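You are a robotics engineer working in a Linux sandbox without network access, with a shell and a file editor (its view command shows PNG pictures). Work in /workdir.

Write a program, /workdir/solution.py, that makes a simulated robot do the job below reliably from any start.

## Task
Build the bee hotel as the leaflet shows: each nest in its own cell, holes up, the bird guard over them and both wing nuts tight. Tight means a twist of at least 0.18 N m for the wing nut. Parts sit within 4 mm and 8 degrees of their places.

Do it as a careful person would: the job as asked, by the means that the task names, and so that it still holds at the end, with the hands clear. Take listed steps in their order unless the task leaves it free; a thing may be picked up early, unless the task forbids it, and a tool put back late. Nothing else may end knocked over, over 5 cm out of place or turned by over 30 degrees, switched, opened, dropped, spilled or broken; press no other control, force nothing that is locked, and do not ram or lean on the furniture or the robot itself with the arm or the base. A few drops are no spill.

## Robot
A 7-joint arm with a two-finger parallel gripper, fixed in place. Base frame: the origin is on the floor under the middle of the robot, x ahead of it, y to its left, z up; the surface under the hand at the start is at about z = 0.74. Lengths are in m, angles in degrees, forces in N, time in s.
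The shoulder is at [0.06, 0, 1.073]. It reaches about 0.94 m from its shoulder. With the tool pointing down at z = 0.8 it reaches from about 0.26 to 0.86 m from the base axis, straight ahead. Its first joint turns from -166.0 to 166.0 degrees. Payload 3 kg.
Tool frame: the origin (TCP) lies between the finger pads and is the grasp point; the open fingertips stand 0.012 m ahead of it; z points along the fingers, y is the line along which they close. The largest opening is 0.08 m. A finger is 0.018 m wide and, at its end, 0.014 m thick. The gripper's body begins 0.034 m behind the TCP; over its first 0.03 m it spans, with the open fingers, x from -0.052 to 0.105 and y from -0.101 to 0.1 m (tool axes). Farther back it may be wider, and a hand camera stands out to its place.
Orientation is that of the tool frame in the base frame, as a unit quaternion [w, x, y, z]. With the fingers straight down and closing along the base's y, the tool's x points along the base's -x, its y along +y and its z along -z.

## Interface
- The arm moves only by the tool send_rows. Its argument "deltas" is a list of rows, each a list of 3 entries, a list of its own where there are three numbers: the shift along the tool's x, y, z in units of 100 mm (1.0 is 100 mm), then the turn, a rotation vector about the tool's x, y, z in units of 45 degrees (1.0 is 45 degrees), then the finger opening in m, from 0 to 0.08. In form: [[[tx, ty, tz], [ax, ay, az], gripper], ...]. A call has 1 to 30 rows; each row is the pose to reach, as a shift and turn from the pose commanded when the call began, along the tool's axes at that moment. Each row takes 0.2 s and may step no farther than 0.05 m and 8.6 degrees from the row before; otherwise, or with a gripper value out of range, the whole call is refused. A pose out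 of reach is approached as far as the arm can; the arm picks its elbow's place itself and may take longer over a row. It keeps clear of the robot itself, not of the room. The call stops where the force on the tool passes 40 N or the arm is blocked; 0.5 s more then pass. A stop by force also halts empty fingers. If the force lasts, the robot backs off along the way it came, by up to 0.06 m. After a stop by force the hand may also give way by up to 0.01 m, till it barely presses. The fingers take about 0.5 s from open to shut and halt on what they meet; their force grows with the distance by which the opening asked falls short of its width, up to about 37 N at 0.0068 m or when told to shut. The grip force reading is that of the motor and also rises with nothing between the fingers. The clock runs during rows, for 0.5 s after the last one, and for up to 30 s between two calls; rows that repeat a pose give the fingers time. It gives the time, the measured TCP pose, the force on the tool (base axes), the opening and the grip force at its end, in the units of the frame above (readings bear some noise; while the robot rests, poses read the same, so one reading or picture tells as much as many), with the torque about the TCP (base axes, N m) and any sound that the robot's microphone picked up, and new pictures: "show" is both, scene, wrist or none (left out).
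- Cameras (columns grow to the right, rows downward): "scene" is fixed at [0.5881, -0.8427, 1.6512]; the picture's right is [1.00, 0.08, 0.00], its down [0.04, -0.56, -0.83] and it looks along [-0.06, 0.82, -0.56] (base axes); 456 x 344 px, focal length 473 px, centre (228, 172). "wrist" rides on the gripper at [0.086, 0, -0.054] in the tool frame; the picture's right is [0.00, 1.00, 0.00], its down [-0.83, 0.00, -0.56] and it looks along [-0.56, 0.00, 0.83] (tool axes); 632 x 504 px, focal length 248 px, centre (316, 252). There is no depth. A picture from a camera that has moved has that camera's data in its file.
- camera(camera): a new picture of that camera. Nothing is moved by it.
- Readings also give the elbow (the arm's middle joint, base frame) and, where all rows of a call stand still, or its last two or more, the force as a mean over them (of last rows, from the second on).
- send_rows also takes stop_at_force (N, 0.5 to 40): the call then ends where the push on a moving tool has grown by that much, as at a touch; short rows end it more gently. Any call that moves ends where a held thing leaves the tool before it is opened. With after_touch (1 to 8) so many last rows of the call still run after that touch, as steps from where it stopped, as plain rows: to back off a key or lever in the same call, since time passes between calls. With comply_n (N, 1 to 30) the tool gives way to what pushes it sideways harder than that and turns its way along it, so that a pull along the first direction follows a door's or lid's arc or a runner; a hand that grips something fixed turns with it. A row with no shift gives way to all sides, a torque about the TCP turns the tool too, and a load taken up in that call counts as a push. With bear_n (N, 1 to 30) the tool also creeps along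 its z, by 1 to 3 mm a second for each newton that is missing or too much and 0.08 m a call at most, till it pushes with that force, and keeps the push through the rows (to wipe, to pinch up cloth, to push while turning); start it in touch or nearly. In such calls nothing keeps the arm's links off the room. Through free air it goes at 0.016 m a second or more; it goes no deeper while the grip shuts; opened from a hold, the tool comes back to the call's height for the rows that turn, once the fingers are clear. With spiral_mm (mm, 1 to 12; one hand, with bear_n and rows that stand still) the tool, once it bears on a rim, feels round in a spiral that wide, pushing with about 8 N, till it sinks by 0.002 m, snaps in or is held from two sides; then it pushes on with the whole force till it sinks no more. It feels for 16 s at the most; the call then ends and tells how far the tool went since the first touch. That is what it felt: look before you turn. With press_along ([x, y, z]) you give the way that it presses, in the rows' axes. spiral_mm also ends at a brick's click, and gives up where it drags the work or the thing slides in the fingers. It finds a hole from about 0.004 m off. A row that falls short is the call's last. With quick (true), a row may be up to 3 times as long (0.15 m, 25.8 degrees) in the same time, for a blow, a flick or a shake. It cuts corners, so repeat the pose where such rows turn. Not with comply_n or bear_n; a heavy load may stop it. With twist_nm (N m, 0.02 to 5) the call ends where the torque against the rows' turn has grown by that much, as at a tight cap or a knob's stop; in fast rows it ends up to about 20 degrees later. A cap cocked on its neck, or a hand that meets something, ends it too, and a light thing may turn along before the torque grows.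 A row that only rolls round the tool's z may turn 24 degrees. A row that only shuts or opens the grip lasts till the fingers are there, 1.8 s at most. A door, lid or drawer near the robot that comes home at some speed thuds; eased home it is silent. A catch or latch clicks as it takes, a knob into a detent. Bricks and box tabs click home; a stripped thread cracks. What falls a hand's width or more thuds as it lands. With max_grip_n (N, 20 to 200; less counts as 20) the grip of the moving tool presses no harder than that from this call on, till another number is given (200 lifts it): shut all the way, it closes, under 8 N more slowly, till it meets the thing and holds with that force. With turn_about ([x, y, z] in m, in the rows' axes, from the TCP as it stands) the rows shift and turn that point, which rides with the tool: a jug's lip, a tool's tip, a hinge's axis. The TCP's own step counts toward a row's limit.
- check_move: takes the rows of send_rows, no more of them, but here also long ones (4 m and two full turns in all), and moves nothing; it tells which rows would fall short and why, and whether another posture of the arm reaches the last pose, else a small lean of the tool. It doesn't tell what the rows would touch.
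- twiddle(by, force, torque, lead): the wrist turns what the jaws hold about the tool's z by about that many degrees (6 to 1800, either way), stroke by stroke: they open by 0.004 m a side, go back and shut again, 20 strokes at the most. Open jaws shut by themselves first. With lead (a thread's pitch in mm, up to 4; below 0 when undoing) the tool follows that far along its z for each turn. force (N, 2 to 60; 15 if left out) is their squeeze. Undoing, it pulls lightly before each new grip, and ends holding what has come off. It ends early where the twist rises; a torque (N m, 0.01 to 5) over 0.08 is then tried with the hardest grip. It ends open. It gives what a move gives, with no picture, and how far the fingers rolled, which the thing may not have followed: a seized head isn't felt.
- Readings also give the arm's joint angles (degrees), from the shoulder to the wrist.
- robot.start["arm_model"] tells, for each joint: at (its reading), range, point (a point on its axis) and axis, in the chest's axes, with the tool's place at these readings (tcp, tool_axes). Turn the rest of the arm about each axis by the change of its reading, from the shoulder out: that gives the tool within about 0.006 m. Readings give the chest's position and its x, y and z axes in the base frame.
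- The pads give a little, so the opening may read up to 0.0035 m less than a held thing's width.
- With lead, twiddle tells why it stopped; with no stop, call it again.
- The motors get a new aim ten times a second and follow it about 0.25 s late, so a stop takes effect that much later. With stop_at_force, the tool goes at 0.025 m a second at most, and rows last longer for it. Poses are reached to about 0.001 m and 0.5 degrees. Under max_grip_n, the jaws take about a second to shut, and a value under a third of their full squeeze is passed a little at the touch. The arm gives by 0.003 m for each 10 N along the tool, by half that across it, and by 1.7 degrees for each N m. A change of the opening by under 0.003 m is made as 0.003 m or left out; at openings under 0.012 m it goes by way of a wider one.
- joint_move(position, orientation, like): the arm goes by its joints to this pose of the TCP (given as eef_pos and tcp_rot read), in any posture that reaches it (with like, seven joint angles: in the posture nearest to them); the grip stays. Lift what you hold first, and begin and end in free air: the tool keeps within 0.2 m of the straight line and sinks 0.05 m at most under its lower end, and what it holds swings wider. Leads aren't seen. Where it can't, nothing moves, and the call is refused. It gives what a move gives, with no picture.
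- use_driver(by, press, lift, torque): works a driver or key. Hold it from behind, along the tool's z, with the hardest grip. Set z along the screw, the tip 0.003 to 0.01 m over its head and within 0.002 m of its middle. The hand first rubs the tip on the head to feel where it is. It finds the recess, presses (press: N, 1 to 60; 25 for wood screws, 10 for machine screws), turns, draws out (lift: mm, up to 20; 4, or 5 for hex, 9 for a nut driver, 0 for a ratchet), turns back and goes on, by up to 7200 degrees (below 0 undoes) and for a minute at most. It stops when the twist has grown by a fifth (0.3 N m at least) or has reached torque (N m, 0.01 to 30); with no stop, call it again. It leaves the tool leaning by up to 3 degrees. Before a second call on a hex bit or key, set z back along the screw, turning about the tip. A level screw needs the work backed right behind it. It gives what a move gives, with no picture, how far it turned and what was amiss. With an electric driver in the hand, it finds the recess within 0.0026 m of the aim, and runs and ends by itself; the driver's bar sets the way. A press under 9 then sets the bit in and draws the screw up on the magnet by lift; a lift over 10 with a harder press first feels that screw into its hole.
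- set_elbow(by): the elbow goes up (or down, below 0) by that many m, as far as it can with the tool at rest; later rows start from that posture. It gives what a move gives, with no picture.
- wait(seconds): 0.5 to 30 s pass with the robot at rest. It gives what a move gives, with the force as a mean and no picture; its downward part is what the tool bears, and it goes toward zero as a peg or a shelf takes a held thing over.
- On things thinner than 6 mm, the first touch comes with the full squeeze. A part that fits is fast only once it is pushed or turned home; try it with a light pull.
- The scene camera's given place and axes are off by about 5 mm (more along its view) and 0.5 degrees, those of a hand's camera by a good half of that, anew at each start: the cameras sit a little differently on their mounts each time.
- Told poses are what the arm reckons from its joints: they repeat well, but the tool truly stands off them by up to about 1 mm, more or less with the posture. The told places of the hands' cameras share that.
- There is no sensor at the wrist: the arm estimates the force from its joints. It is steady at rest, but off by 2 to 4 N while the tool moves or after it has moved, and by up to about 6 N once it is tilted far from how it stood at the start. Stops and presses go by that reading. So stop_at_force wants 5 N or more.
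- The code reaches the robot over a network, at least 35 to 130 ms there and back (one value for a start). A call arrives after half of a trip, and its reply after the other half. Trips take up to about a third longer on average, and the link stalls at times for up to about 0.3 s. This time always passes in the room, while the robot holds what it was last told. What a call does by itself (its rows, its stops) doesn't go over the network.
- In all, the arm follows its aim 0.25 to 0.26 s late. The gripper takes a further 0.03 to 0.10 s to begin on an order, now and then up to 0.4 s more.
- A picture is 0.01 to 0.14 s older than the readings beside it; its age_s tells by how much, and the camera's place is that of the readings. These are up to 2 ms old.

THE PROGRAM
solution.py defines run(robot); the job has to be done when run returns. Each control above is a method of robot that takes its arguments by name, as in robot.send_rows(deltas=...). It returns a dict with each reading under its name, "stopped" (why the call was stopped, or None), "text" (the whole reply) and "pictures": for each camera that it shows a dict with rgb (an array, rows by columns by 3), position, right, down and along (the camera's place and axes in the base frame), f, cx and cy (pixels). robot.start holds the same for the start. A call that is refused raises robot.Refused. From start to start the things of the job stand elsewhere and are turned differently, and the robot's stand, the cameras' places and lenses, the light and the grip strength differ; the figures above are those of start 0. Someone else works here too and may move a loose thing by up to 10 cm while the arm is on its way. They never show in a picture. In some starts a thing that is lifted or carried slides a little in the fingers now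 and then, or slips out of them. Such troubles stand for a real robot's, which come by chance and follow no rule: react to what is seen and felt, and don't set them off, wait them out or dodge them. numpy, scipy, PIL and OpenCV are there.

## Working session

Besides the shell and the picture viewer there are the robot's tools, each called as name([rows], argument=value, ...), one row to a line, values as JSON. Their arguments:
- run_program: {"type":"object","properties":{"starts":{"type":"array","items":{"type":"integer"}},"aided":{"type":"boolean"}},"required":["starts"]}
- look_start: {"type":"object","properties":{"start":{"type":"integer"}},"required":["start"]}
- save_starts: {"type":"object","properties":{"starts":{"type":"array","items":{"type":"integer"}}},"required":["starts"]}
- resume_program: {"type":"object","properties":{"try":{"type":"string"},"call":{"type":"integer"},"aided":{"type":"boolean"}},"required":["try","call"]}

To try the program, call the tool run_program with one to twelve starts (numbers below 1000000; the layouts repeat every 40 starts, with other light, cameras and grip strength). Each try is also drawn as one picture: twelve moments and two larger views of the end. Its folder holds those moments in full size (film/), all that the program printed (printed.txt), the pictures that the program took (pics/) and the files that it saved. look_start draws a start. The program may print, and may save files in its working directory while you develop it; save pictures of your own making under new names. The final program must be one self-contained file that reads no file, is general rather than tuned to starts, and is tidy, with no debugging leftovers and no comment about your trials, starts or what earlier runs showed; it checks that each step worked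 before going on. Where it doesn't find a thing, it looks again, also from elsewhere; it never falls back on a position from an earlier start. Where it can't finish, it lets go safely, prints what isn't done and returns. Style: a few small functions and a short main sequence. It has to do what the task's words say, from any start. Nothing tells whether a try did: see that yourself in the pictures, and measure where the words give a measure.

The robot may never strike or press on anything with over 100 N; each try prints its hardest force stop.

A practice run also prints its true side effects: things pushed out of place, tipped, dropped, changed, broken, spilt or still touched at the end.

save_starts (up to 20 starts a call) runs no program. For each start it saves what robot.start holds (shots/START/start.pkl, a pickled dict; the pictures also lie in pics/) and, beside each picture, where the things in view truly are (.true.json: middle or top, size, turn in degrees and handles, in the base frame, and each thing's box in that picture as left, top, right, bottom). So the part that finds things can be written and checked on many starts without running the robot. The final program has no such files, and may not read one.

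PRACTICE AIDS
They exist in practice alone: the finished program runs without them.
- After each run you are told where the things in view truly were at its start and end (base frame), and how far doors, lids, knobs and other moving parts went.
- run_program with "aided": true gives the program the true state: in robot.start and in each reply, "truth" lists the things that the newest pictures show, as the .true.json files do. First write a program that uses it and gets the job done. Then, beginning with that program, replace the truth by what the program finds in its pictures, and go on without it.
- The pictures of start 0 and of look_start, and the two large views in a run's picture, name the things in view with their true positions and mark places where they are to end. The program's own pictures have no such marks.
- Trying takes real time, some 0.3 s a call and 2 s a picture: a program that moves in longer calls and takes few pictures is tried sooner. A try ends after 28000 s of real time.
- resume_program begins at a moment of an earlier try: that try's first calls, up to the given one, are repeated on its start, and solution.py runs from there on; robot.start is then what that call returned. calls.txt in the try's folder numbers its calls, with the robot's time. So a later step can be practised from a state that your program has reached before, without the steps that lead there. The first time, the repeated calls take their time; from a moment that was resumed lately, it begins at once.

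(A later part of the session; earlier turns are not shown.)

View /workdir/view/a.png

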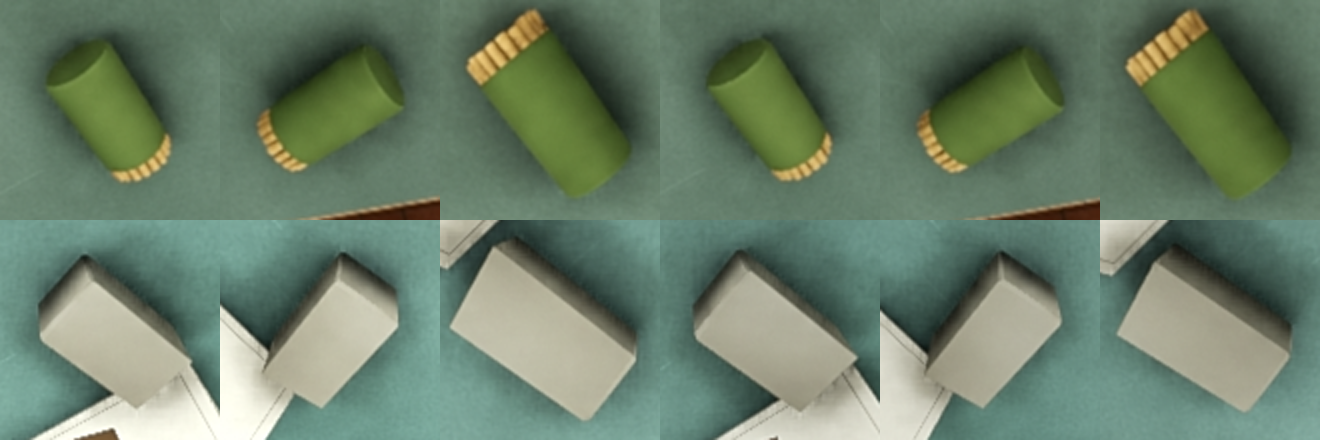

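```bash
cd /workdir && wc -l src/*.py dev/*.py && cat src/a_geometry.py src/b_arm.py src/c_shapes.py
```

```text
   95 src/a_geometry.py
  128 src/b_arm.py
  212 src/c_shapes.py
  130 src/d_vision.py
   99 src/e_parts.py
  100 src/f_search.py
  128 src/g_plan.py
  136 src/h_bench.py
  220 src/i_handle.py
   19 src/j_main.py
   41 dev/ba.py
   35 dev/collect.py
   97 dev/dims.py
   51 dev/dims2.py
   77 dev/instr.py
   18 dev/layouts.py
   50 dev/lib0.py
   49 dev/off.py
    7 dev/resume.py
   20 dev/sheet.py
   10 dev/show.py
    7 dev/sub.py
   17 dev/tfind.py
   15 dev/topmap.py
   35 dev/tplan.py
   14 dev/truth.py
   20 dev/why.py
 1830 total
"""Builds the bee hotel of the leaflet with a wrist camera and edge models of its parts.

Lengths are in mm and angles in degrees; poses are 4 x 4 matrices.
"""
from dataclasses import dataclass
from functools import cached_property, lru_cache
from itertools import product

import cv2
import numpy as np
from scipy.spatial.distance import cdist
from scipy.spatial.transform import Rotation

TABLE = 740.0
UP = np.array([0.0, 0.0, 1.0])


# ---------------------------------------------------------------- geometry

def frame(axes=np.eye(3), origin=(0, 0, 0)):
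    pose = np.eye(4)
    pose[:3, :3], pose[:3, 3] = axes, origin
    return pose


def shift(x=0.0, y=0.0, z=0.0):
    return frame(origin=(x, y, z))


def turn(x=0.0, y=0.0, z=0.0):
    return frame(cv2.Rodrigues(np.radians([x, y, z]))[0])


def nudge(six):
    return shift(*six[:3]) @ turn(*six[3:])


def inverse(pose):
    return frame(pose[:3, :3].T, -pose[:3, :3].T @ pose[:3, 3])


def apply(pose, points):
    return np.asarray(points, float) @ pose[:3, :3].T + pose[:3, 3]


def six_of(pose):
    return np.r_[pose[:3, 3], Rotation.from_matrix(pose[:3, :3]).as_rotvec(degrees=True)]


def norm(vectors):
    return np.linalg.norm(vectors, axis=-1)


def unit(vectors):
    return vectors / (norm(vectors)[..., None] + 1e-12)


def cross(a, b):
    return np.array([a[1] * b[2] - a[2] * b[1], a[2] * b[0] - a[0] * b[2], a[0] * b[1] - a[1] * b[0]])


def bearing(vector):
    return np.degrees(np.arctan2(vector[1], vector[0]))


def heading(degrees):
    return np.array([np.cos(np.radians(degrees)), np.sin(np.radians(degrees)), 0.0])


def wrap(degrees, low=-180.0):
    return (degrees - low) % 360 + low


def angle_about(axis, start, end):
    return np.degrees(np.arctan2(cross(start, end) @ axis, start @ end))


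def spot(pose):
    return pose[:3, 3]


def apart(a, b):
    """The level distance between two poses."""
    return norm(a[:2, 3] - b[:2, 3])


def standing(x, y, z, yaw):
    return shift(x, y, z) @ turn(z=yaw)


def pointing(yaw, pitch=0.0):
    """The hand's axes: fingers down, the camera behind them, and raised by the pitch."""
    return turn(z=yaw) @ turn(y=180) @ turn(y=pitch)


# ---------------------------------------------------------------- the arm

SHOULDER = np.array([60.0, 0.0, 1073.0])
UPPER_ARM, FOREARM = 326.6, 392.8
CAMERA = frame([[0, -0.8266, -0.5629], [1, 0, 0], [0, -0.5629, 0.8266]], (86, 0, -54))
OPEN = 80.0


class Trouble(Exception):
    """A step did not go as planned."""


def posture(hand):
    """The joint angles for a pose of the hand, and the places of knuckle, wrist and elbow."""
    fingers = hand[:3, 2]
    knuckle = spot(hand) - 207 * fingers - SHOULDER
    fore = unit(knuckle * [1, 1, 0])
    for _ in range(6):
        across = unit(fore - (fore @ fingers) * fingers)
        wrist = knuckle - 88 * across
        out, rise = unit(wrist * [1, 1, 0]), np.arcsin(wrist[2] / norm(wrist))
        span = np.clip(norm(wrist), 150, UPPER_ARM + FOREARM - 0.5)
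        upper = rise + np.arccos((UPPER_ARM**2 + span**2 - FOREARM**2) / (2 * UPPER_ARM * span))
        lower = rise - np.arccos((FOREARM**2 + span**2 - UPPER_ARM**2) / (2 * FOREARM * span)) - 0.211
        fore = out * np.cos(lower) + [0, 0, np.sin(lower)]
    joints = [bearing(out), 75.4 - np.degrees(upper), 0.0, np.degrees(upper - lower) + 14.6,
              angle_about(fore, cross(UP, out), unit(cross(fore, fingers))),
              np.degrees(np.arccos(fore @ fingers)), wrap(angle_about(fingers, -across, hand[:3, 0]), -225)]
    elbow = UPPER_ARM * (out * np.cos(upper) + UP * np.sin(upper))
    return np.array(joints), np.array([knuckle, wrist, elbow]) + SHOULDER


def strain(hand):
    """How far a pose lies outside the arm's comfortable range; below 0 it lies inside."""
    joints, links = posture(hand)
    span = norm(links[1] - SHOULDER)
    return max(span - 711, 255 - span, joints[1] - 92, abs(joints[4]) - 120,
               7 - joints[5], joints[5] - 165, joints[6] - 100, -190 - joints[6])


def polar(hand):
    """Radius, azimuth and height of the hand about the shoulder, its two leans and its spin."""
    reach = spot(hand) - SHOULDER
    local = turn(z=-bearing(reach)) @ hand
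    lean = unit(cross(local[:3, 2], UP)) * np.degrees(np.arccos(np.clip(-local[2, 2], -1, 1)))
    spin = wrap(bearing(-(turn(*-lean) @ local)[:3, 0]), -135)
    return np.array([norm(reach[:2]), bearing(reach), hand[2, 3], lean[0], lean[1], spin])


def from_polar(radius, azimuth, height, lean_x, lean_y, spin):
    return standing(*SHOULDER[:2], height, azimuth) @ shift(radius) @ turn(lean_x, lean_y) @ pointing(spin)


def route(start, goal, stride=40.0):
    """Poses that swing round the shoulder to the goal and keep the wrist within its range."""
    a, b = polar(start), polar(goal)
    change = b - a
    way = norm([change[0], np.radians(change[1]) * max(a[0], b[0]), change[2]])
    swing = abs(change[1] + change[5]) + norm(change[3:5]) + abs(change[1]) * max(norm(a[3:5]), norm(b[3:5])) / 57
    count = int(max(way / stride, swing / 8, -change[2] / 14)) + 1
    return [from_polar(*(a + change * (k + 1) / count)) for k in range(count)]


def camera_pose(picture):
    axes = Rotation.from_matrix(np.c_[picture["right"], picture["down"], picture["along"]])
    return frame(axes.as_matrix(), 1000 * np.asarray(picture["position"]))


class Arm:
    """Sends rows and keeps track of the hand's pose, its opening and its camera's mount."""

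    def __init__(self, robot):
        self.robot, self.mount, self.aim = robot, CAMERA, OPEN
        self.note(robot.start)
        told = camera_pose(robot.start["pictures"]["wrist"]) @ inverse(CAMERA)
        self.bias = shift(*(spot(self.pose) - spot(told)))

    def note(self, reply, goal=None):
        axes = Rotation.from_quat(np.roll(reply["tcp_rot"], -1)).as_matrix()
        self.reply, self.gap = reply, 1000 * reply["opening"]
        arrived = goal is not None and not reply["stopped"] and "out of reach" not in reply["text"]
        self.pose = goal if arrived else frame(axes, 1000 * np.asarray(reply["eef_pos"]))
        return arrived

    def send(self, poses, **options):
        """Runs through the poses; tells whether the last one was reached."""
        for first in range(0, len(poses), 22):
            batch = poses[first:first + 22]
            steps = [six_of(inverse(self.pose) @ pose) for pose in batch]
            rows = [[list(step[:3] / 100), list(step[3:] / 45), self.aim / 1000] for step in steps]
            if not self.note(self.robot.send_rows(deltas=rows, **options), batch[-1]):
                if "left the tool" in self.reply["text"]:
                    raise Trouble("a part slipped out of the fingers")
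                return False
        return True

    def go(self, *goals):
        """Moves through free air and comes to rest."""
        poses = [self.pose]
        for goal in goals:
            if abs(goal - poses[-1]).max() > 1e-3:
                poses += route(poses[-1], goal) + [goal]
        if not self.send(poses[1:] + poses[-1:]):
            raise Trouble(f"the arm did not arrive ({self.reply['stopped'] or 'out of reach'})")

    def feel(self, goal, force=8.0, stride=5.0):
        """Moves slowly; tells whether the goal was reached without a touch."""
        return self.send(route(self.pose, goal, stride), stop_at_force=force)

    def roll(self, degrees, sink=0.0, stride=12.0, **options):
        """Turns about the fingers' axis; tells whether the whole turn was made."""
        shares = np.linspace(0, 1, 2 + int(abs(degrees) / stride))
        return self.send([self.pose @ nudge(share * np.array([0, 0, sink, 0, 0, degrees])) for share in (*shares[1:], 1)], **options)

    def twist_at_rest(self):
        self.note(self.robot.wait(seconds=0.6), self.pose)
        return self.reply["wrist_torque"][2]

    def grip(self, opening):
        self.aim = min(opening, OPEN)
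        self.send([self.pose] * 2)

    def look(self):
        picture = self.robot.camera(camera="wrist")["pictures"]["wrist"]
        self.pose = self.bias @ camera_pose(picture) @ inverse(CAMERA)
        return View(picture, self)


# ---------------------------------------------------------------- shapes

def circle(x, y, radius, count=16):
    return np.array([[x, y] + radius * heading(a)[:2] for a in np.arange(count) * 360 / count])


def rectangle(x0, x1, y0, y1):
    return np.array([(x0, y0), (x1, y0), (x1, y1), (x0, y1)], float)


def beads(a, b, step, least=2):
    count = max(least, int(norm(np.subtract(b, a)) / step))
    return np.add(a, np.outer((np.arange(count) + 0.5) / count, np.subtract(b, a)))


class Shape:
    """A thing in its own frame: convex bodies, the edges that show, and points on its skin."""

    def __init__(self, step=5.0, least=2):
        self.step, self.least, self.firsts, self.corners, self.rods, self.bores = step, least, [], [], [], []
        self.planes, self.edges, self.skin = np.zeros((0, 4)), np.zeros((0, 6)), np.zeros((0, 3))
        self.opaque = slice(None)

    def stroke(self, a, b):
        points = beads(a, b, self.step, self.least)
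        return np.c_[points, np.tile(unit(np.subtract(b, a)), (len(points), 1))]

    def line(self, *corners):
        self.edges = np.vstack([self.edges, *(self.stroke(a, b) for a, b in zip(corners, corners[1:]))])

    def loop(self, outline, z):
        self.line(*[(x, y, z) for x, y in [*outline, outline[0]]])

    def ring(self, x, y, z, radius):
        out = circle(0, 0, 1, max(8, int(6.3 * radius / self.step)))
        rim = np.c_[[x, y] + radius * out, np.full(len(out), z), -out[:, 1], out[:, 0], np.zeros(len(out))]
        self.edges = np.vstack([self.edges, rim])

    def bore(self, x, y, z, radius):
        self.bores.append((x, y, z, radius))
        self.ring(x, y, z, radius)

    def prism(self, outline, low, high, lined=False):
        outline = np.array(outline, float)
        sides = np.roll(outline, -1, 0) - outline
        normals = unit(sides[:, ::-1] * [1, -1])
        normals *= np.sign(normals[0] @ (outline[0] - outline.mean(0)))
        walls = np.c_[normals, np.zeros(len(sides)), -(normals * outline).sum(1)]
        self.firsts.append(len(self.planes))
        self.corners.append(np.array([(x, y, z) for x, y in outline for z in (low, high)]))
        self.planes = np.vstack([self.planes, walls, (0, 0, 1, -high), (0, 0, -1, low)])
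        rim = np.vstack([outline, *(beads(a, a + side, 5, 0) for a, side in zip(outline, sides))])
        layers = [np.c_[rim, np.full(len(rim), z)] for z in np.linspace(high, low, 2 + int((high - low) / 12))]
        grid = np.mgrid[rim[:, 0].min():rim[:, 0].max():8, rim[:, 1].min():rim[:, 1].max():8].reshape(2, -1).T
        lid = grid[(grid @ normals.T + walls[:, 3]).max(1) < -2]
        self.skin = np.vstack([self.skin, *layers, np.c_[lid, np.full(len(lid), high)]])
        if lined:
            self.loop(outline, low)
            self.loop(outline, high)
            for x, y in outline if high - low > 10 else []:
                self.line((x, y, low), (x, y, high))
        return self

    def box(self, x0, x1, y0, y1, low, high, lined=False):
        return self.prism(rectangle(x0, x1, y0, y1), low, high, lined)

    def rod(self, x, y, radius, low, high):
        self.rods.append((x, y, radius, low, high))
        return self.prism(circle(x, y, radius), low, high)

    def turned(self, pose):
        self.planes, self.skin = self.planes @ inverse(pose), apply(pose, self.skin)
        self.edges = np.hstack([apply(pose, self.edges[:, :3]), apply(pose, self.edges[:, 3:])])
        self.corners = [apply(pose, corners) for corners in self.corners]
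        return self

    @cached_property
    def middle(self):
        return (self.skin.min(0) + self.skin.max(0)) / 2

    def gaps(self, points):
        """How far each point lies outside the shape; below 0 it lies inside."""
        heights = self.planes[:, :3] @ points.T + self.planes[:, 3:]
        return np.min([body.max(0) for body in np.split(heights, self.firsts[1:])], 0)

    def hides(self, points, eye, margin):
        """Which points are out of the eye's sight behind the shape, swollen by the margin."""
        heights = self.planes[:, :3] @ points.T + self.planes[:, 3:] - margin
        slopes = self.planes[:, :3] @ (eye - points).T + 1e-9
        enter = np.maximum.reduceat(np.where(slopes < 0, -heights / slopes, 0), self.firsts)
        leave = np.minimum.reduceat(np.where(slopes > 0, -heights / slopes, 1), self.firsts)
        return (np.maximum(enter, 0) < np.minimum(leave, 1))[self.opaque].any(0)

    def contour(self, eye):
        """Points and directions of the edges that face the eye."""
        edges = [self.edges]
        for x, y, radius, low, high in self.rods:
            sight = eye[:2] - (x, y)
            for side in (-1, 1) if norm(sight) > radius else ():
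                graze = bearing(sight) + side * np.degrees(np.arccos(radius / norm(sight)))
                foot = (x, y, 0) + radius * heading(graze)
                edges.append(self.stroke(foot + low * UP, foot + high * UP))
        edges = np.vstack(edges)
        return edges[~self.hides(edges[:, :3], eye, -0.15)]


def fingers_shape(opening):
    fingers = Shape().box(-21, 21, -102, 102, -60, -34)
    for side in (-1, 1):
        fingers.box(-9, 9, side * opening / 2, side * (opening / 2 + 14), -10, 12)
        fingers.box(-10.5, 10.5, side * (opening / 2 + 6), side * (opening / 2 + 27), -34, -10)
    return fingers


@lru_cache(None)
def hand_shape(opening):
    hand = fingers_shape(opening).box(-32, 32, -102, 102, -110, -60).box(-50, 50, -50, 50, -270, -105)
    return hand.box(-53, 0, -17, 17, -82, -43).box(0, 75, -7, 7, -100, -62).box(70, 108, -13, 13, -85, -46)


def case_shape():
    case = Shape().box(-96, 96, -67, 59, 0, 12)
    case.line((-96, 57, 82), (-96, -67, 82), (96, -67, 82), (96, 57, 82))
    case.line((-96, 45, 0), (-96, -67, 0), (96, -67, 0), (96, 45, 0))
    case.line((-84, 67, 82), (84, 67, 82))
    for s in (-1, 1):
        case.box(s * 89, s * 96, -67, 59, 0, 82).box(-89, 89, s * 60, s * 67, 0, 82).rod(0, s * 61, 2.8, 82, 147)
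        case.ring(0, s * 61, 149, 2.1)
        case.line((s * 96, -67, 0), (s * 96, -67, 82))
        case.prism([(0, 137.8), (s * 110, 60.9), (s * 110, 49.3), (0, 125.8)], 0, 94)
        case.line((0, 137.8, 94), (s * 110, 60.9, 94), (s * 110, 49.3, 94), (0, 125.8, 94))
        case.line((0, 137.8, 0), (s * 110, 60.9, 0), (s * 110, 60.9, 94))
        case.box(-25.7, 25.7, s * 55, s * 60, 12, 82).line((-24, s * 55, 82), (24, s * 55, 82))
        for t in (-1, 1):
            case.box(s * 84, s * 89, t * 3.3, t * 60, 12, 82).box(s * 32.3, s * 84, t * 55, t * 60, 12, 82)
            case.line((s * 84, t * 5, 82), (s * 84, t * 55, 82), (s * 34, t * 55, 82))
    return case


def divider_shape(length, slots, low, high):
    divider = Shape(5, 6).box(-length / 2, length / 2, -3, 3, *((0, low) if low else (high, 70)))
    ends = [-length / 2, *(slot + side * 3.4 for slot in slots for side in (-1, 1)), length / 2]
    for x0, x1 in zip(ends[::2], ends[1::2]):
        divider.box(x0, x1, -3, 3, low, high)
        divider.loop(rectangle(x0 + 2 * (x0 > ends[0]), x1 - 2 * (x1 < ends[-1]), -3, 3), 70 if low else 0)
    divider.loop(rectangle(ends[0], ends[-1], -3, 3), 0 if low else 70)
    for x, y in product(ends, (-3, 3)):
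        divider.line(*[(x, y, z) for z in ((0, 70) if abs(x) == length / 2 else (low, high))])
    return divider


def block_shape(rows, pitch, radius):
    block = Shape(3).box(-25, 25, -25, 25, 0, 90, lined=True)
    for x, y in product((np.arange(rows) - (rows - 1) / 2) * pitch, repeat=2):
        block.bore(x, y, 90, radius)
    return block


def round_shape(radius, height, rings, bores=(), step=3):
    shape = Shape(step).rod(0, 0, radius, 0, height)
    for z, r in rings:
        shape.ring(0, 0, z, r)
    for x, y, r in bores:
        shape.bore(x, y, height, r)
    return shape


def spacer_shape():
    spacer = Shape(1.5).rod(0, 0, 6.5, 1.3, 36.7)
    for z, sunk in ((0, 1.3), (38, 36.7)):
        spacer.ring(0, 0, z, 6.5)
        spacer.ring(0, 0, z, 4.45)
        spacer.bore(0, 0, sunk, 3.25)
    return spacer


def guard_shape():
    guard = Shape(4).box(-9, 9, -61, 61, 0, 15.7)
    for s in (-1, 1):
        guard.box(s * 88, s * 96, -67, 67, 0, 4.5).box(-96, 96, s * 59, s * 67, 0, 4.5).rod(0, s * 61, 11, 4.5, 15.7)
        guard.ring(0, s * 61, 15.7, 11)
        guard.bore(0, s * 61, 15.7, 3.3)
        guard.line((s * 9, -54, 15.7), (s * 9, 54, 15.7))
        for x, y in ((96, 67), (88, 59)):
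            guard.line((s * 12, -y, 4.5), (s * x, -y, 4.5), (s * x, y, 4.5), (s * 12, y, 4.5))
    guard.opaque = slice(len(guard.firsts))
    return guard.box(-88, 88, -59, 59, 2, 3.5)


def nut_shape():
    nut = round_shape(8.5, 12.3, [(0, 8.5), (12.3, 8.5)], [(0, 0, 3)], step=2)
    for s in (-1, 1):
        nut.box(s * 6, s * 16, -2, 2, 11, 15).box(s * 12, s * 18.5, -2, 2, 12, 22)
        nut.loop(rectangle(s * 12, s * 18.5, -2, 2), 22)
    return nut


def board_shape():
    board = Shape(6).box(-100, 160, -146, 23, 0, 15, lined=True)
    for x, y, half in ((0, 0, 83), (-28, -62, 54), (-28, -120, 54)):
        for side in (-1, 1):
            board.box(x - half, x + half, y + side * 3.3, y + side * 10, 15, 27.5)
            board.line((x - half, y + side * 10, 27.5), (x + half, y + side * 10, 27.5))
    return board.box(68, 72, -64, -60, 15, 27).box(68, 72, -122, -118, 15, 27)


def leaflet_shape():
    leaflet = Shape(12).box(-214, 214, 0, 306, -4, 0)
    leaflet.loop(rectangle(-214, 214, 0, 306), 0)
    return leaflet.turned(turn(x=60)).box(-214, 214, 7, 50, 0, 10).box(-190, 190, 80, 190, 20, 120)
```

```bash
cd /workdir && cat src/d_vision.py src/e_parts.py src/f_search.py
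```

```text
# ---------------------------------------------------------------- seeing

def sample(image, pixels):
    """The image's values at a grid of (column, row) places."""
    return cv2.remap(image, np.asarray(pixels, np.float32), None, cv2.INTER_LINEAR)


class View:
    """A wrist picture with its edge slopes and its colours relative to the table's."""

    def __init__(self, picture, arm):
        self.arm, self.hand, self.fingers = arm, arm.pose, fingers_shape(arm.gap)
        self.focal, self.centre = picture["f"], np.array([picture["cx"], picture["cy"]]) - 0.5
        self.image = cv2.GaussianBlur(np.asarray(picture["rgb"], np.float32), None, 0.6)
        self.slopes = [cv2.Scharr(self.image, -1, *order) / 32 for order in ((1, 0), (0, 1))]

    @property
    def camera(self):
        return self.hand @ self.arm.mount

    def pixels(self, seen):
        return seen[..., :2] / np.maximum(seen[..., 2:], 1) * self.focal + self.centre

    @cached_property
    def tint(self):
        """Log brightness, redness and blueness of each pixel, all 0 on the bare table."""
        red, green, blue = np.moveaxis(self.image, 2, 0)
        teal = (green > 1.13 * red) & (blue > 0.95 * red) & (green > 0.92 * blue) & (green > 50)
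        table = np.median(self.image[teal], 0) if teal.mean() > 0.01 else np.array([100, 135, 125])
        return np.float32(np.log((self.image + 8) / (table + 8)) @ [[1 / 3, 1, 0], [1 / 3, -1, -1], [1 / 3, 0, 1]])

    @cached_property
    def steepness(self):
        """A weight for each pixel ahead of the fingers that is 1 where it looks straight down."""
        rows, columns = np.indices(self.image.shape[:2])
        rays = unit(np.dstack([columns - self.centre[0], rows - self.centre[1], np.full(rows.shape, self.focal)]))
        return np.float32(np.maximum(-rays @ self.camera[2, :3], 0) ** 8 * (rows < 318))

    def sight_of(self, point):
        return sample(self.steepness, [[self.pixels(apply(inverse(self.camera), point))]])[0, 0]

    @cached_property
    def ridges(self):
        """For eight directions, how much each pixel looks like an edge across that direction."""
        across, down = self.slopes
        xx, xy, yy = (np.einsum("ijk,ijk->ij", a, b) for a, b in ((across, across), (across, down), (down, down)))
        strength, angle = np.sqrt(xx + yy), np.arctan2(2 * xy, xx - yy)
        strength /= strength + 12
        ridges = [strength * np.maximum(np.cos(angle - k * np.pi / 4), 0) ** 2 for k in range(8)]
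        return np.stack([cv2.GaussianBlur(cv2.dilate(ridge, np.ones((2, 2))), None, 0.8) for ridge in ridges])

    def trace(self, shape, pose, pivot, others):
        """A shape's visible edge points: their pixels, their normals, and how fast the pixels move
        with a nudge of the shape about the pivot and with a nudge of the camera."""
        eye, to_camera = spot(self.camera), inverse(self.camera)
        edges = shape.contour(apply(inverse(pose), eye))
        points, tangents = apply(pose, edges[:, :3]), edges[:, 3:] @ (to_camera @ pose)[:3, :3].T
        pixels = self.pixels(apply(to_camera, points))
        keep = (pixels > 4).all(1) & (pixels < (627, 460)).all(1)
        for blocker, place, margin in [(self.fingers, self.hand, 1.0), *((t.shape, t.pose, -0.5) for t in others)]:
            keep[keep] = ~blocker.hides(apply(inverse(place), points[keep]), apply(inverse(place), eye), margin)
        seen, arms = apply(to_camera, points[keep]), apply(inverse(pivot), points[keep])
        lens = np.zeros((len(seen), 2, 3))
        lens[:, [0, 1], [0, 1]], lens[:, :, 2] = 1, -seen[:, :2] / seen[:, 2:]
        lens *= self.focal / seen[:, 2, None, None]
        normals = unit(np.einsum("nij,nj->ni", lens, tangents[keep]))[:, ::-1] * [1, -1]
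        shifts = lens @ (to_camera @ pivot)[:3, :3]
        turns, swings = np.radians(np.cross(arms[:, None], shifts)), np.radians(np.cross(seen[:, None], lens))
        return pixels[keep], normals, np.dstack([shifts, turns, -lens, -swings])

    def offsets(self, pixels, normals, reach):
        """How far along each normal the nearest strong edge lies, and how strong it is."""
        steps = np.arange(-reach - 0.5, reach + 0.6, 0.5)
        across, down = (sample(slope, pixels[:, None] + steps[:, None] * normals[:, None]) for slope in self.slopes)
        slopes = norm(across * normals[:, 0, None, None] + down * normals[:, 1, None, None])
        before, here, after = slopes[:, :-2], slopes[:, 1:-1], slopes[:, 2:]
        peaks = here * (here >= before) * (here > after)
        best = np.arange(len(pixels)), (peaks * np.exp(-(steps[1:-1] / reach) ** 2)).argmax(1)
        bend = np.minimum(before[best] - 2 * here[best] + after[best], -1e-6)
        return steps[1:-1][best[1]] + np.clip(0.25 * (before[best] - after[best]) / bend, -0.5, 0.5), peaks[best]


def coarse_step(traces, slack):
    """The nudge within the slack that lays the most edge points on edges of their direction."""
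    dice, best = np.random.default_rng(0), np.zeros(6)
    for spread in (1.0, 0.4, 0.15):
        tries = np.vstack([best, best + dice.uniform(-spread, spread, (int(300 + 1500 * spread), 6)) * slack])
        scores = []
        for view, pixels, normals, rates in traces:
            some = dice.permutation(len(pixels))[:400 // len(traces)]
            places = np.rint(pixels[some, :, None] + rates[some, :, :6] @ tries.T).astype(int)
            way = np.rint(np.arctan2(normals[some, 1], normals[some, 0]) * 8 / np.pi).astype(int) % 8
            scores.append(view.ridges[way[:, None], places[:, 1].clip(0, 503), places[:, 0].clip(0, 631)])
        best = tries[np.argmax(np.vstack(scores).mean(0) - 0.01 * ((tries / slack) ** 2).sum(1))]
    return best


def fine_step(traces, reach, slack, moved):
    """The robust least-squares nudge onto the nearest edges, and the share of points that it lays on one."""
    rows = np.vstack([np.einsum("ni,nij->nj", normals, rates) for _, _, normals, rates in traces]) * slack
    misses, strengths = np.hstack([view.offsets(pixels, normals, reach) for view, pixels, normals, _ in traces])
    step = np.zeros(12)
    for _ in range(6):
        weights = np.clip(strengths / 12 - 0.15, 0, 1) / (1 + ((misses - rows @ step) / (0.3 * reach)) ** 2)
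        step = np.linalg.solve(rows.T * weights @ rows + np.eye(12), rows.T @ (weights * misses) - moved / slack)
    return step * slack, ((abs(misses - rows @ step) < 0.8) & (strengths > 4)).mean()


def fit(shape, pose, views, slack, others=(), pivot=None):
    """Lays a shape's edges on those in the views. The slack bounds its nudge about the pivot, and that
    of the camera's mount if it has twelve numbers. Gives the pose and the share of edges that were met."""
    pivot = shift(*apply(pose, shape.middle)) if pivot is None else pivot
    reaches = (2.5, 1.5, 1.5) if len(slack) == 6 else (5, 4, 3, 2, 1.5, 1.5)
    slack, moved, share = np.r_[slack, np.zeros(12 - len(slack))] + 1e-6, np.zeros(12), 0.0
    start = inverse(pivot) @ pose
    for reach in (None, *reaches):
        traces = [(view, *view.trace(shape, pose, pivot, others)) for view in views]
        traces = [trace for trace in traces if len(trace[1]) > 11]
        if not traces:
            return pose, 0.0
        if reach:
            step, share = fine_step(traces, reach, slack, moved)
        else:
            step = np.r_[coarse_step(traces, slack[:6]), np.zeros(6)]
        moved += step
        pose = pivot @ nudge(moved[:6]) @ start
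        views[0].arm.mount = views[0].arm.mount @ nudge(step[6:])
    return pose, share


# ---------------------------------------------------------------- the parts

@dataclass
class Rest:
    """A way to lie: the pose on a support, the height and tint of the face seen from above, the turn
    after which that face looks the same, the heights of likely supports, and turns that it can't tell."""
    attitude: np.ndarray
    face: float
    tint: tuple
    period: float
    levels: tuple = (0,)
    unseen_turns: tuple = (0,)


@dataclass(eq=False)
class Kind:
    """A sort of thing: its width between the fingers, where to grasp it, and its poses that count as one."""
    name: str
    shape: Shape
    rests: list
    width: float = 0.0
    grasps: tuple = ()
    twins: tuple = ()
    slack: tuple = (6, 6, 0, 0, 0, 4)


@dataclass(eq=False)
class Thing:
    """A thing that was seen; its seat is its pose in the case once it is built in."""
    kind: Kind
    pose: np.ndarray
    seat: np.ndarray = None
    lost: bool = False

    @property
    def shape(self):
        return self.kind.shape

    @property
    def skin(self):
        return apply(self.pose, self.shape.skin)

    @property
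    def middle(self):
        return apply(self.pose, self.shape.middle)


def upright(*details):
    return Rest(np.eye(4), *details)


def lying(radius, face, tint, levels=(0,)):
    return Rest(shift(z=radius) @ turn(x=90), face, tint, 180, levels)


def spins(step):
    return [turn(z=yaw) for yaw in range(0, 360, step)]


def grasps(places, yaw=0, pitches=(0,)):
    return [shift(*place) @ pointing(yaw, pitch) for place, pitch in product(places, pitches)]


def nest(name, shape, rests, step):
    return Kind(name, shape, rests, 50, grasps([(0, 0, 85)], pitches=(0, -15, 15, -30, 30, -38, 38, -45, 45)), spins(step))


def block(name, rows, pitch, radius, tint):
    return nest(name, block_shape(rows, pitch, radius), [upright(90, tint, 90), lying(25, 50, tint)], 90)


def divider(name, shape, tint, offset):
    rests = [upright(70, tint, 180, (0, 15)), lying(3, 6, tint, (0, 15))]
    return Kind(name, shape, rests, 6, grasps([(-offset, 0, 63), (offset, 0, 63)], pitches=(0, -15, 15)), spins(180))


STEEL = (0.43, 0.29, 0.02)
CASE = Kind("case", case_shape(), [upright(94, (-0.23, 0.97, -0.17), 360)], slack=(8, 8, 6, 0, 0, 4))
LEAFLET = Kind("leaflet", leaflet_shape(), [upright(10, (0.5, 0.3, 0.0), 180, (0,), (0, 180))], slack=(25, 25, 0, 0, 0, 4))
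BOARD = Kind("divider board", board_shape(), [upright(15, (-0.5, 0.58, -0.25), 180, (0,), (0, 180))])
LONG = divider("long divider", divider_shape(176, (-29, 29), 35, 70), (0.46, 0.34, -0.16), 43)
SHORT = divider("short divider", divider_shape(118.5, (0,), 0, 35), (0.38, 0.43, -0.27), 16)
SPACER = Kind("spacer", spacer_shape(), [upright(38, STEEL, 1, (0, 4, 15)), lying(6.5, 8, STEEL, (0, 4, 15))], 13,
              grasps([(0, 0, 34)], pitches=(0, -15, 15, -30, 30)) + grasps([(0, 0, 29)], pitches=(-90, -75, -60, -45, 45, 60, 75, 90)),
              spins(15) + [shift(z=38) @ turn(x=180) @ spin for spin in spins(15)], (6, 6, 2, 0, 0, 4))
GREY = block("grey nest block", 2, 32, 3.8, (0.29, 0.31, -0.03))
PALE = block("pale nest block", 3, 16.5, 3.5, (0.34, 0.44, -0.29))
BROWN = block("brown nest block", 4, 12, 2.3, (-0.13, 0.56, -0.27))
RED = block("red nest block", 5, 9, 2.3, (-0.14, 0.94, -0.31))
LOG = nest("nest log", round_shape(25, 90, [(0, 25), (90, 23.3)], [(x, y, 2.6) for x, y in [(0, 0), *circle(0, 0, 13.5, 6)]]),
           [upright(90, (0.46, 0.36, -0.16), 60)], 15)
REED = nest("reed bundle", round_shape(25, 75, [(0, 25), (75, 25), (85, 24.2)]).rod(0, 0, 24.2, 75, 85).prism(circle(0, 0, 14), 85, 90),
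            [upright(86, (-0.05, 0.44, -0.42, 0.7), 1)], 15)
GUARD = Kind("bird guard", guard_shape(), [upright(5.7, (-0.19, 0.59, -0.27), 180)], 18,
             grasps([(0, y, 18) for y in (0, -25, 25)], 90, (0, -15, 15, -30, 30)), spins(180))
NUT = Kind("wing nut", nut_shape(), [upright(12.3, (0.25, 0.38, -0.5), 1, (21,), range(0, 180, 30))], 17,
           grasps([(0, 0, 15.5)]), spins(180), (6, 6, 0, 0, 0, 15))


# ---------------------------------------------------------------- finding

def likeness(view, rest, known):
    """Per pixel: how like the face's tint it is, and its weight, which is nil on taller known things."""
    weight = view.steepness.copy()
    for thing in known:
        for corners in (apply(thing.pose, corners) for corners in thing.shape.corners):
            if corners[:, 2].max() > TABLE + rest.levels[-1] + rest.face + 3:
                hull = cv2.convexHull(np.int32(view.pixels(apply(inverse(view.camera), corners)).clip(-9999, 9999)))
                cv2.fillConvexPoly(weight, hull, 0)
                cv2.polylines(weight, [hull], True, 0, 5)
    mottle = rest.tint[3] if len(rest.tint) > 3 else 0.28
    unlike = (((view.tint - np.float32(rest.tint[:3])) / np.float32([mottle, 0.14, 0.13])) ** 2).sum(2)
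    return np.dstack([np.exp(-unlike / 2) * weight, weight])


def ground_map(views, layers, height, centre, cells, grain):
    """The weighted mean of the views' layers on a level plane."""
    x, y = centre[:2] - grain * cells
    plane = np.array([[grain, 0, x], [0, grain, y], [0, 0, height], [0, 0, 1]])
    total = 0
    for view, layer in zip(views, layers):
        lens = np.array([[view.focal, 0, view.centre[0]], [0, view.focal, view.centre[1]], [0, 0, 1]])
        total += cv2.warpPerspective(layer, lens @ inverse(view.camera)[:3] @ plane, (2 * cells + 1,) * 2,
                                     flags=cv2.WARP_INVERSE_MAP | cv2.INTER_LINEAR)
    return total[..., 0] / (total[..., 1] + 1e-3)


def stencil(shape, rest, centre, cells, grain):
    """Weights that compare a thing's face with its holes and its surroundings."""
    plane = np.mgrid[-cells:cells + 1, -cells:cells + 1][::-1].reshape(2, -1).T * grain + centre[:2]
    points = apply(inverse(rest.attitude), np.c_[plane, np.full(len(plane), rest.face - 1.5)])
    gaps, holes = shape.gaps(points), np.zeros(len(points), bool)
    for x, y, z, radius in shape.bores:
        holes |= (norm(points[:, :2] - (x, y)) < radius - 0.4) & (abs(z - rest.face) < 2)
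    parts = [(gaps < 0) & ~holes, (gaps > 0.5) & (gaps < 3 * grain), holes]
    face, *rims = [part / part.sum() for part in parts if part.any()]
    return np.float32(face - np.mean(rims, 0)).reshape(2 * cells + 1, -1)


def sightings(shape, rest, views, known, centre, radius):
    """Likely poses of a shape that lies in the given way, with the contrast of its face at each."""
    skin = apply(rest.attitude, shape.skin)
    face = skin[abs(skin[:, 2] - rest.face) < 7] * [1, 1, 0]
    centred = (face.min(0) + face.max(0)) / 2
    size = norm(face - centred).max()
    grain = max(1.5, size / 55)
    half, cells = int(size / grain) + 4, int((radius + size) / grain)
    weights, layers = stencil(shape, rest, centred, half, grain), [likeness(view, rest, known) for view in views]
    for level in rest.levels:
        ground = ground_map(views, layers, TABLE + level + rest.face, centre, cells, grain)
        best, best_yaw = np.zeros_like(ground), np.zeros_like(ground)
        for yaw in np.arange(0, rest.period, max(4, 250 / size)):
            turned = cv2.warpAffine(weights, cv2.getRotationMatrix2D((half, half), -yaw, 1), weights.shape)
            contrast = cv2.filter2D(ground, -1, turned)
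            best_yaw[contrast > best] = yaw
            best = np.maximum(best, contrast)
        for _ in range(6):
            _, contrast, _, (column, row) = cv2.minMaxLoc(best)
            cv2.circle(best, (column, row), int(np.clip(size, 15, 30) / grain), 0, -1)
            x, y = centre[:2] + grain * (np.array([column, row]) - cells)
            if contrast > 0.12:
                for yaw in best_yaw[row, column] + np.array(rest.unseen_turns):
                    yield standing(x, y, TABLE + level, yaw) @ shift(*-centred) @ rest.attitude, contrast


def overlaps(shape, pose, known):
    core = apply(pose, np.vstack([(corners + corners.mean(0)) / 2 for corners in shape.corners]))
    return any((thing.shape.gaps(apply(inverse(thing.pose), core)) < 0).mean() > 0.15 for thing in known)


def table_outline(views, centre):
    bare = Rest(np.eye(4), 0, (0, 0, 0), 1)
    ground = ground_map(views, [likeness(view, bare, []) for view in views], TABLE, centre, 200, 4)
    outlines, _ = cv2.findContours(np.uint8(ground > 0.4), cv2.RETR_EXTERNAL, cv2.CHAIN_APPROX_SIMPLE)
    return np.float32(centre[:2] + 4 * (cv2.convexHull(max(outlines, key=cv2.contourArea))[:, 0] - 200))


def inside(outline, point):
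    return cv2.pointPolygonTest(outline, (float(point[0]), float(point[1])), True)


def find(kind, views, known, table, centre, radius):
    """The most convincing thing of a kind, besides the known ones, that the views show near a place."""
    best, found = 0.1, None
    for rest in kind.rests:
        for pose, contrast in sightings(kind.shape, rest, views, known, centre, radius):
            if inside(table, spot(pose)) < -40:
                continue
            nearest = sorted(views, key=lambda view: -view.sight_of(spot(pose)))[:8 if kind is LEAFLET else 3]
            pose, share = fit(kind.shape, pose, nearest, kind.slack, known)
            LOGF.append((kind.name, rest is kind.rests[0], pose, contrast, share, overlaps(kind.shape, pose, known)))
            if share > 0.48 and contrast * share**2 > best and not overlaps(kind.shape, pose, known):
                best, found = contrast * share**2, Thing(kind, pose)
        if best > 0.25:
            break
    return found

LOGF = []
```

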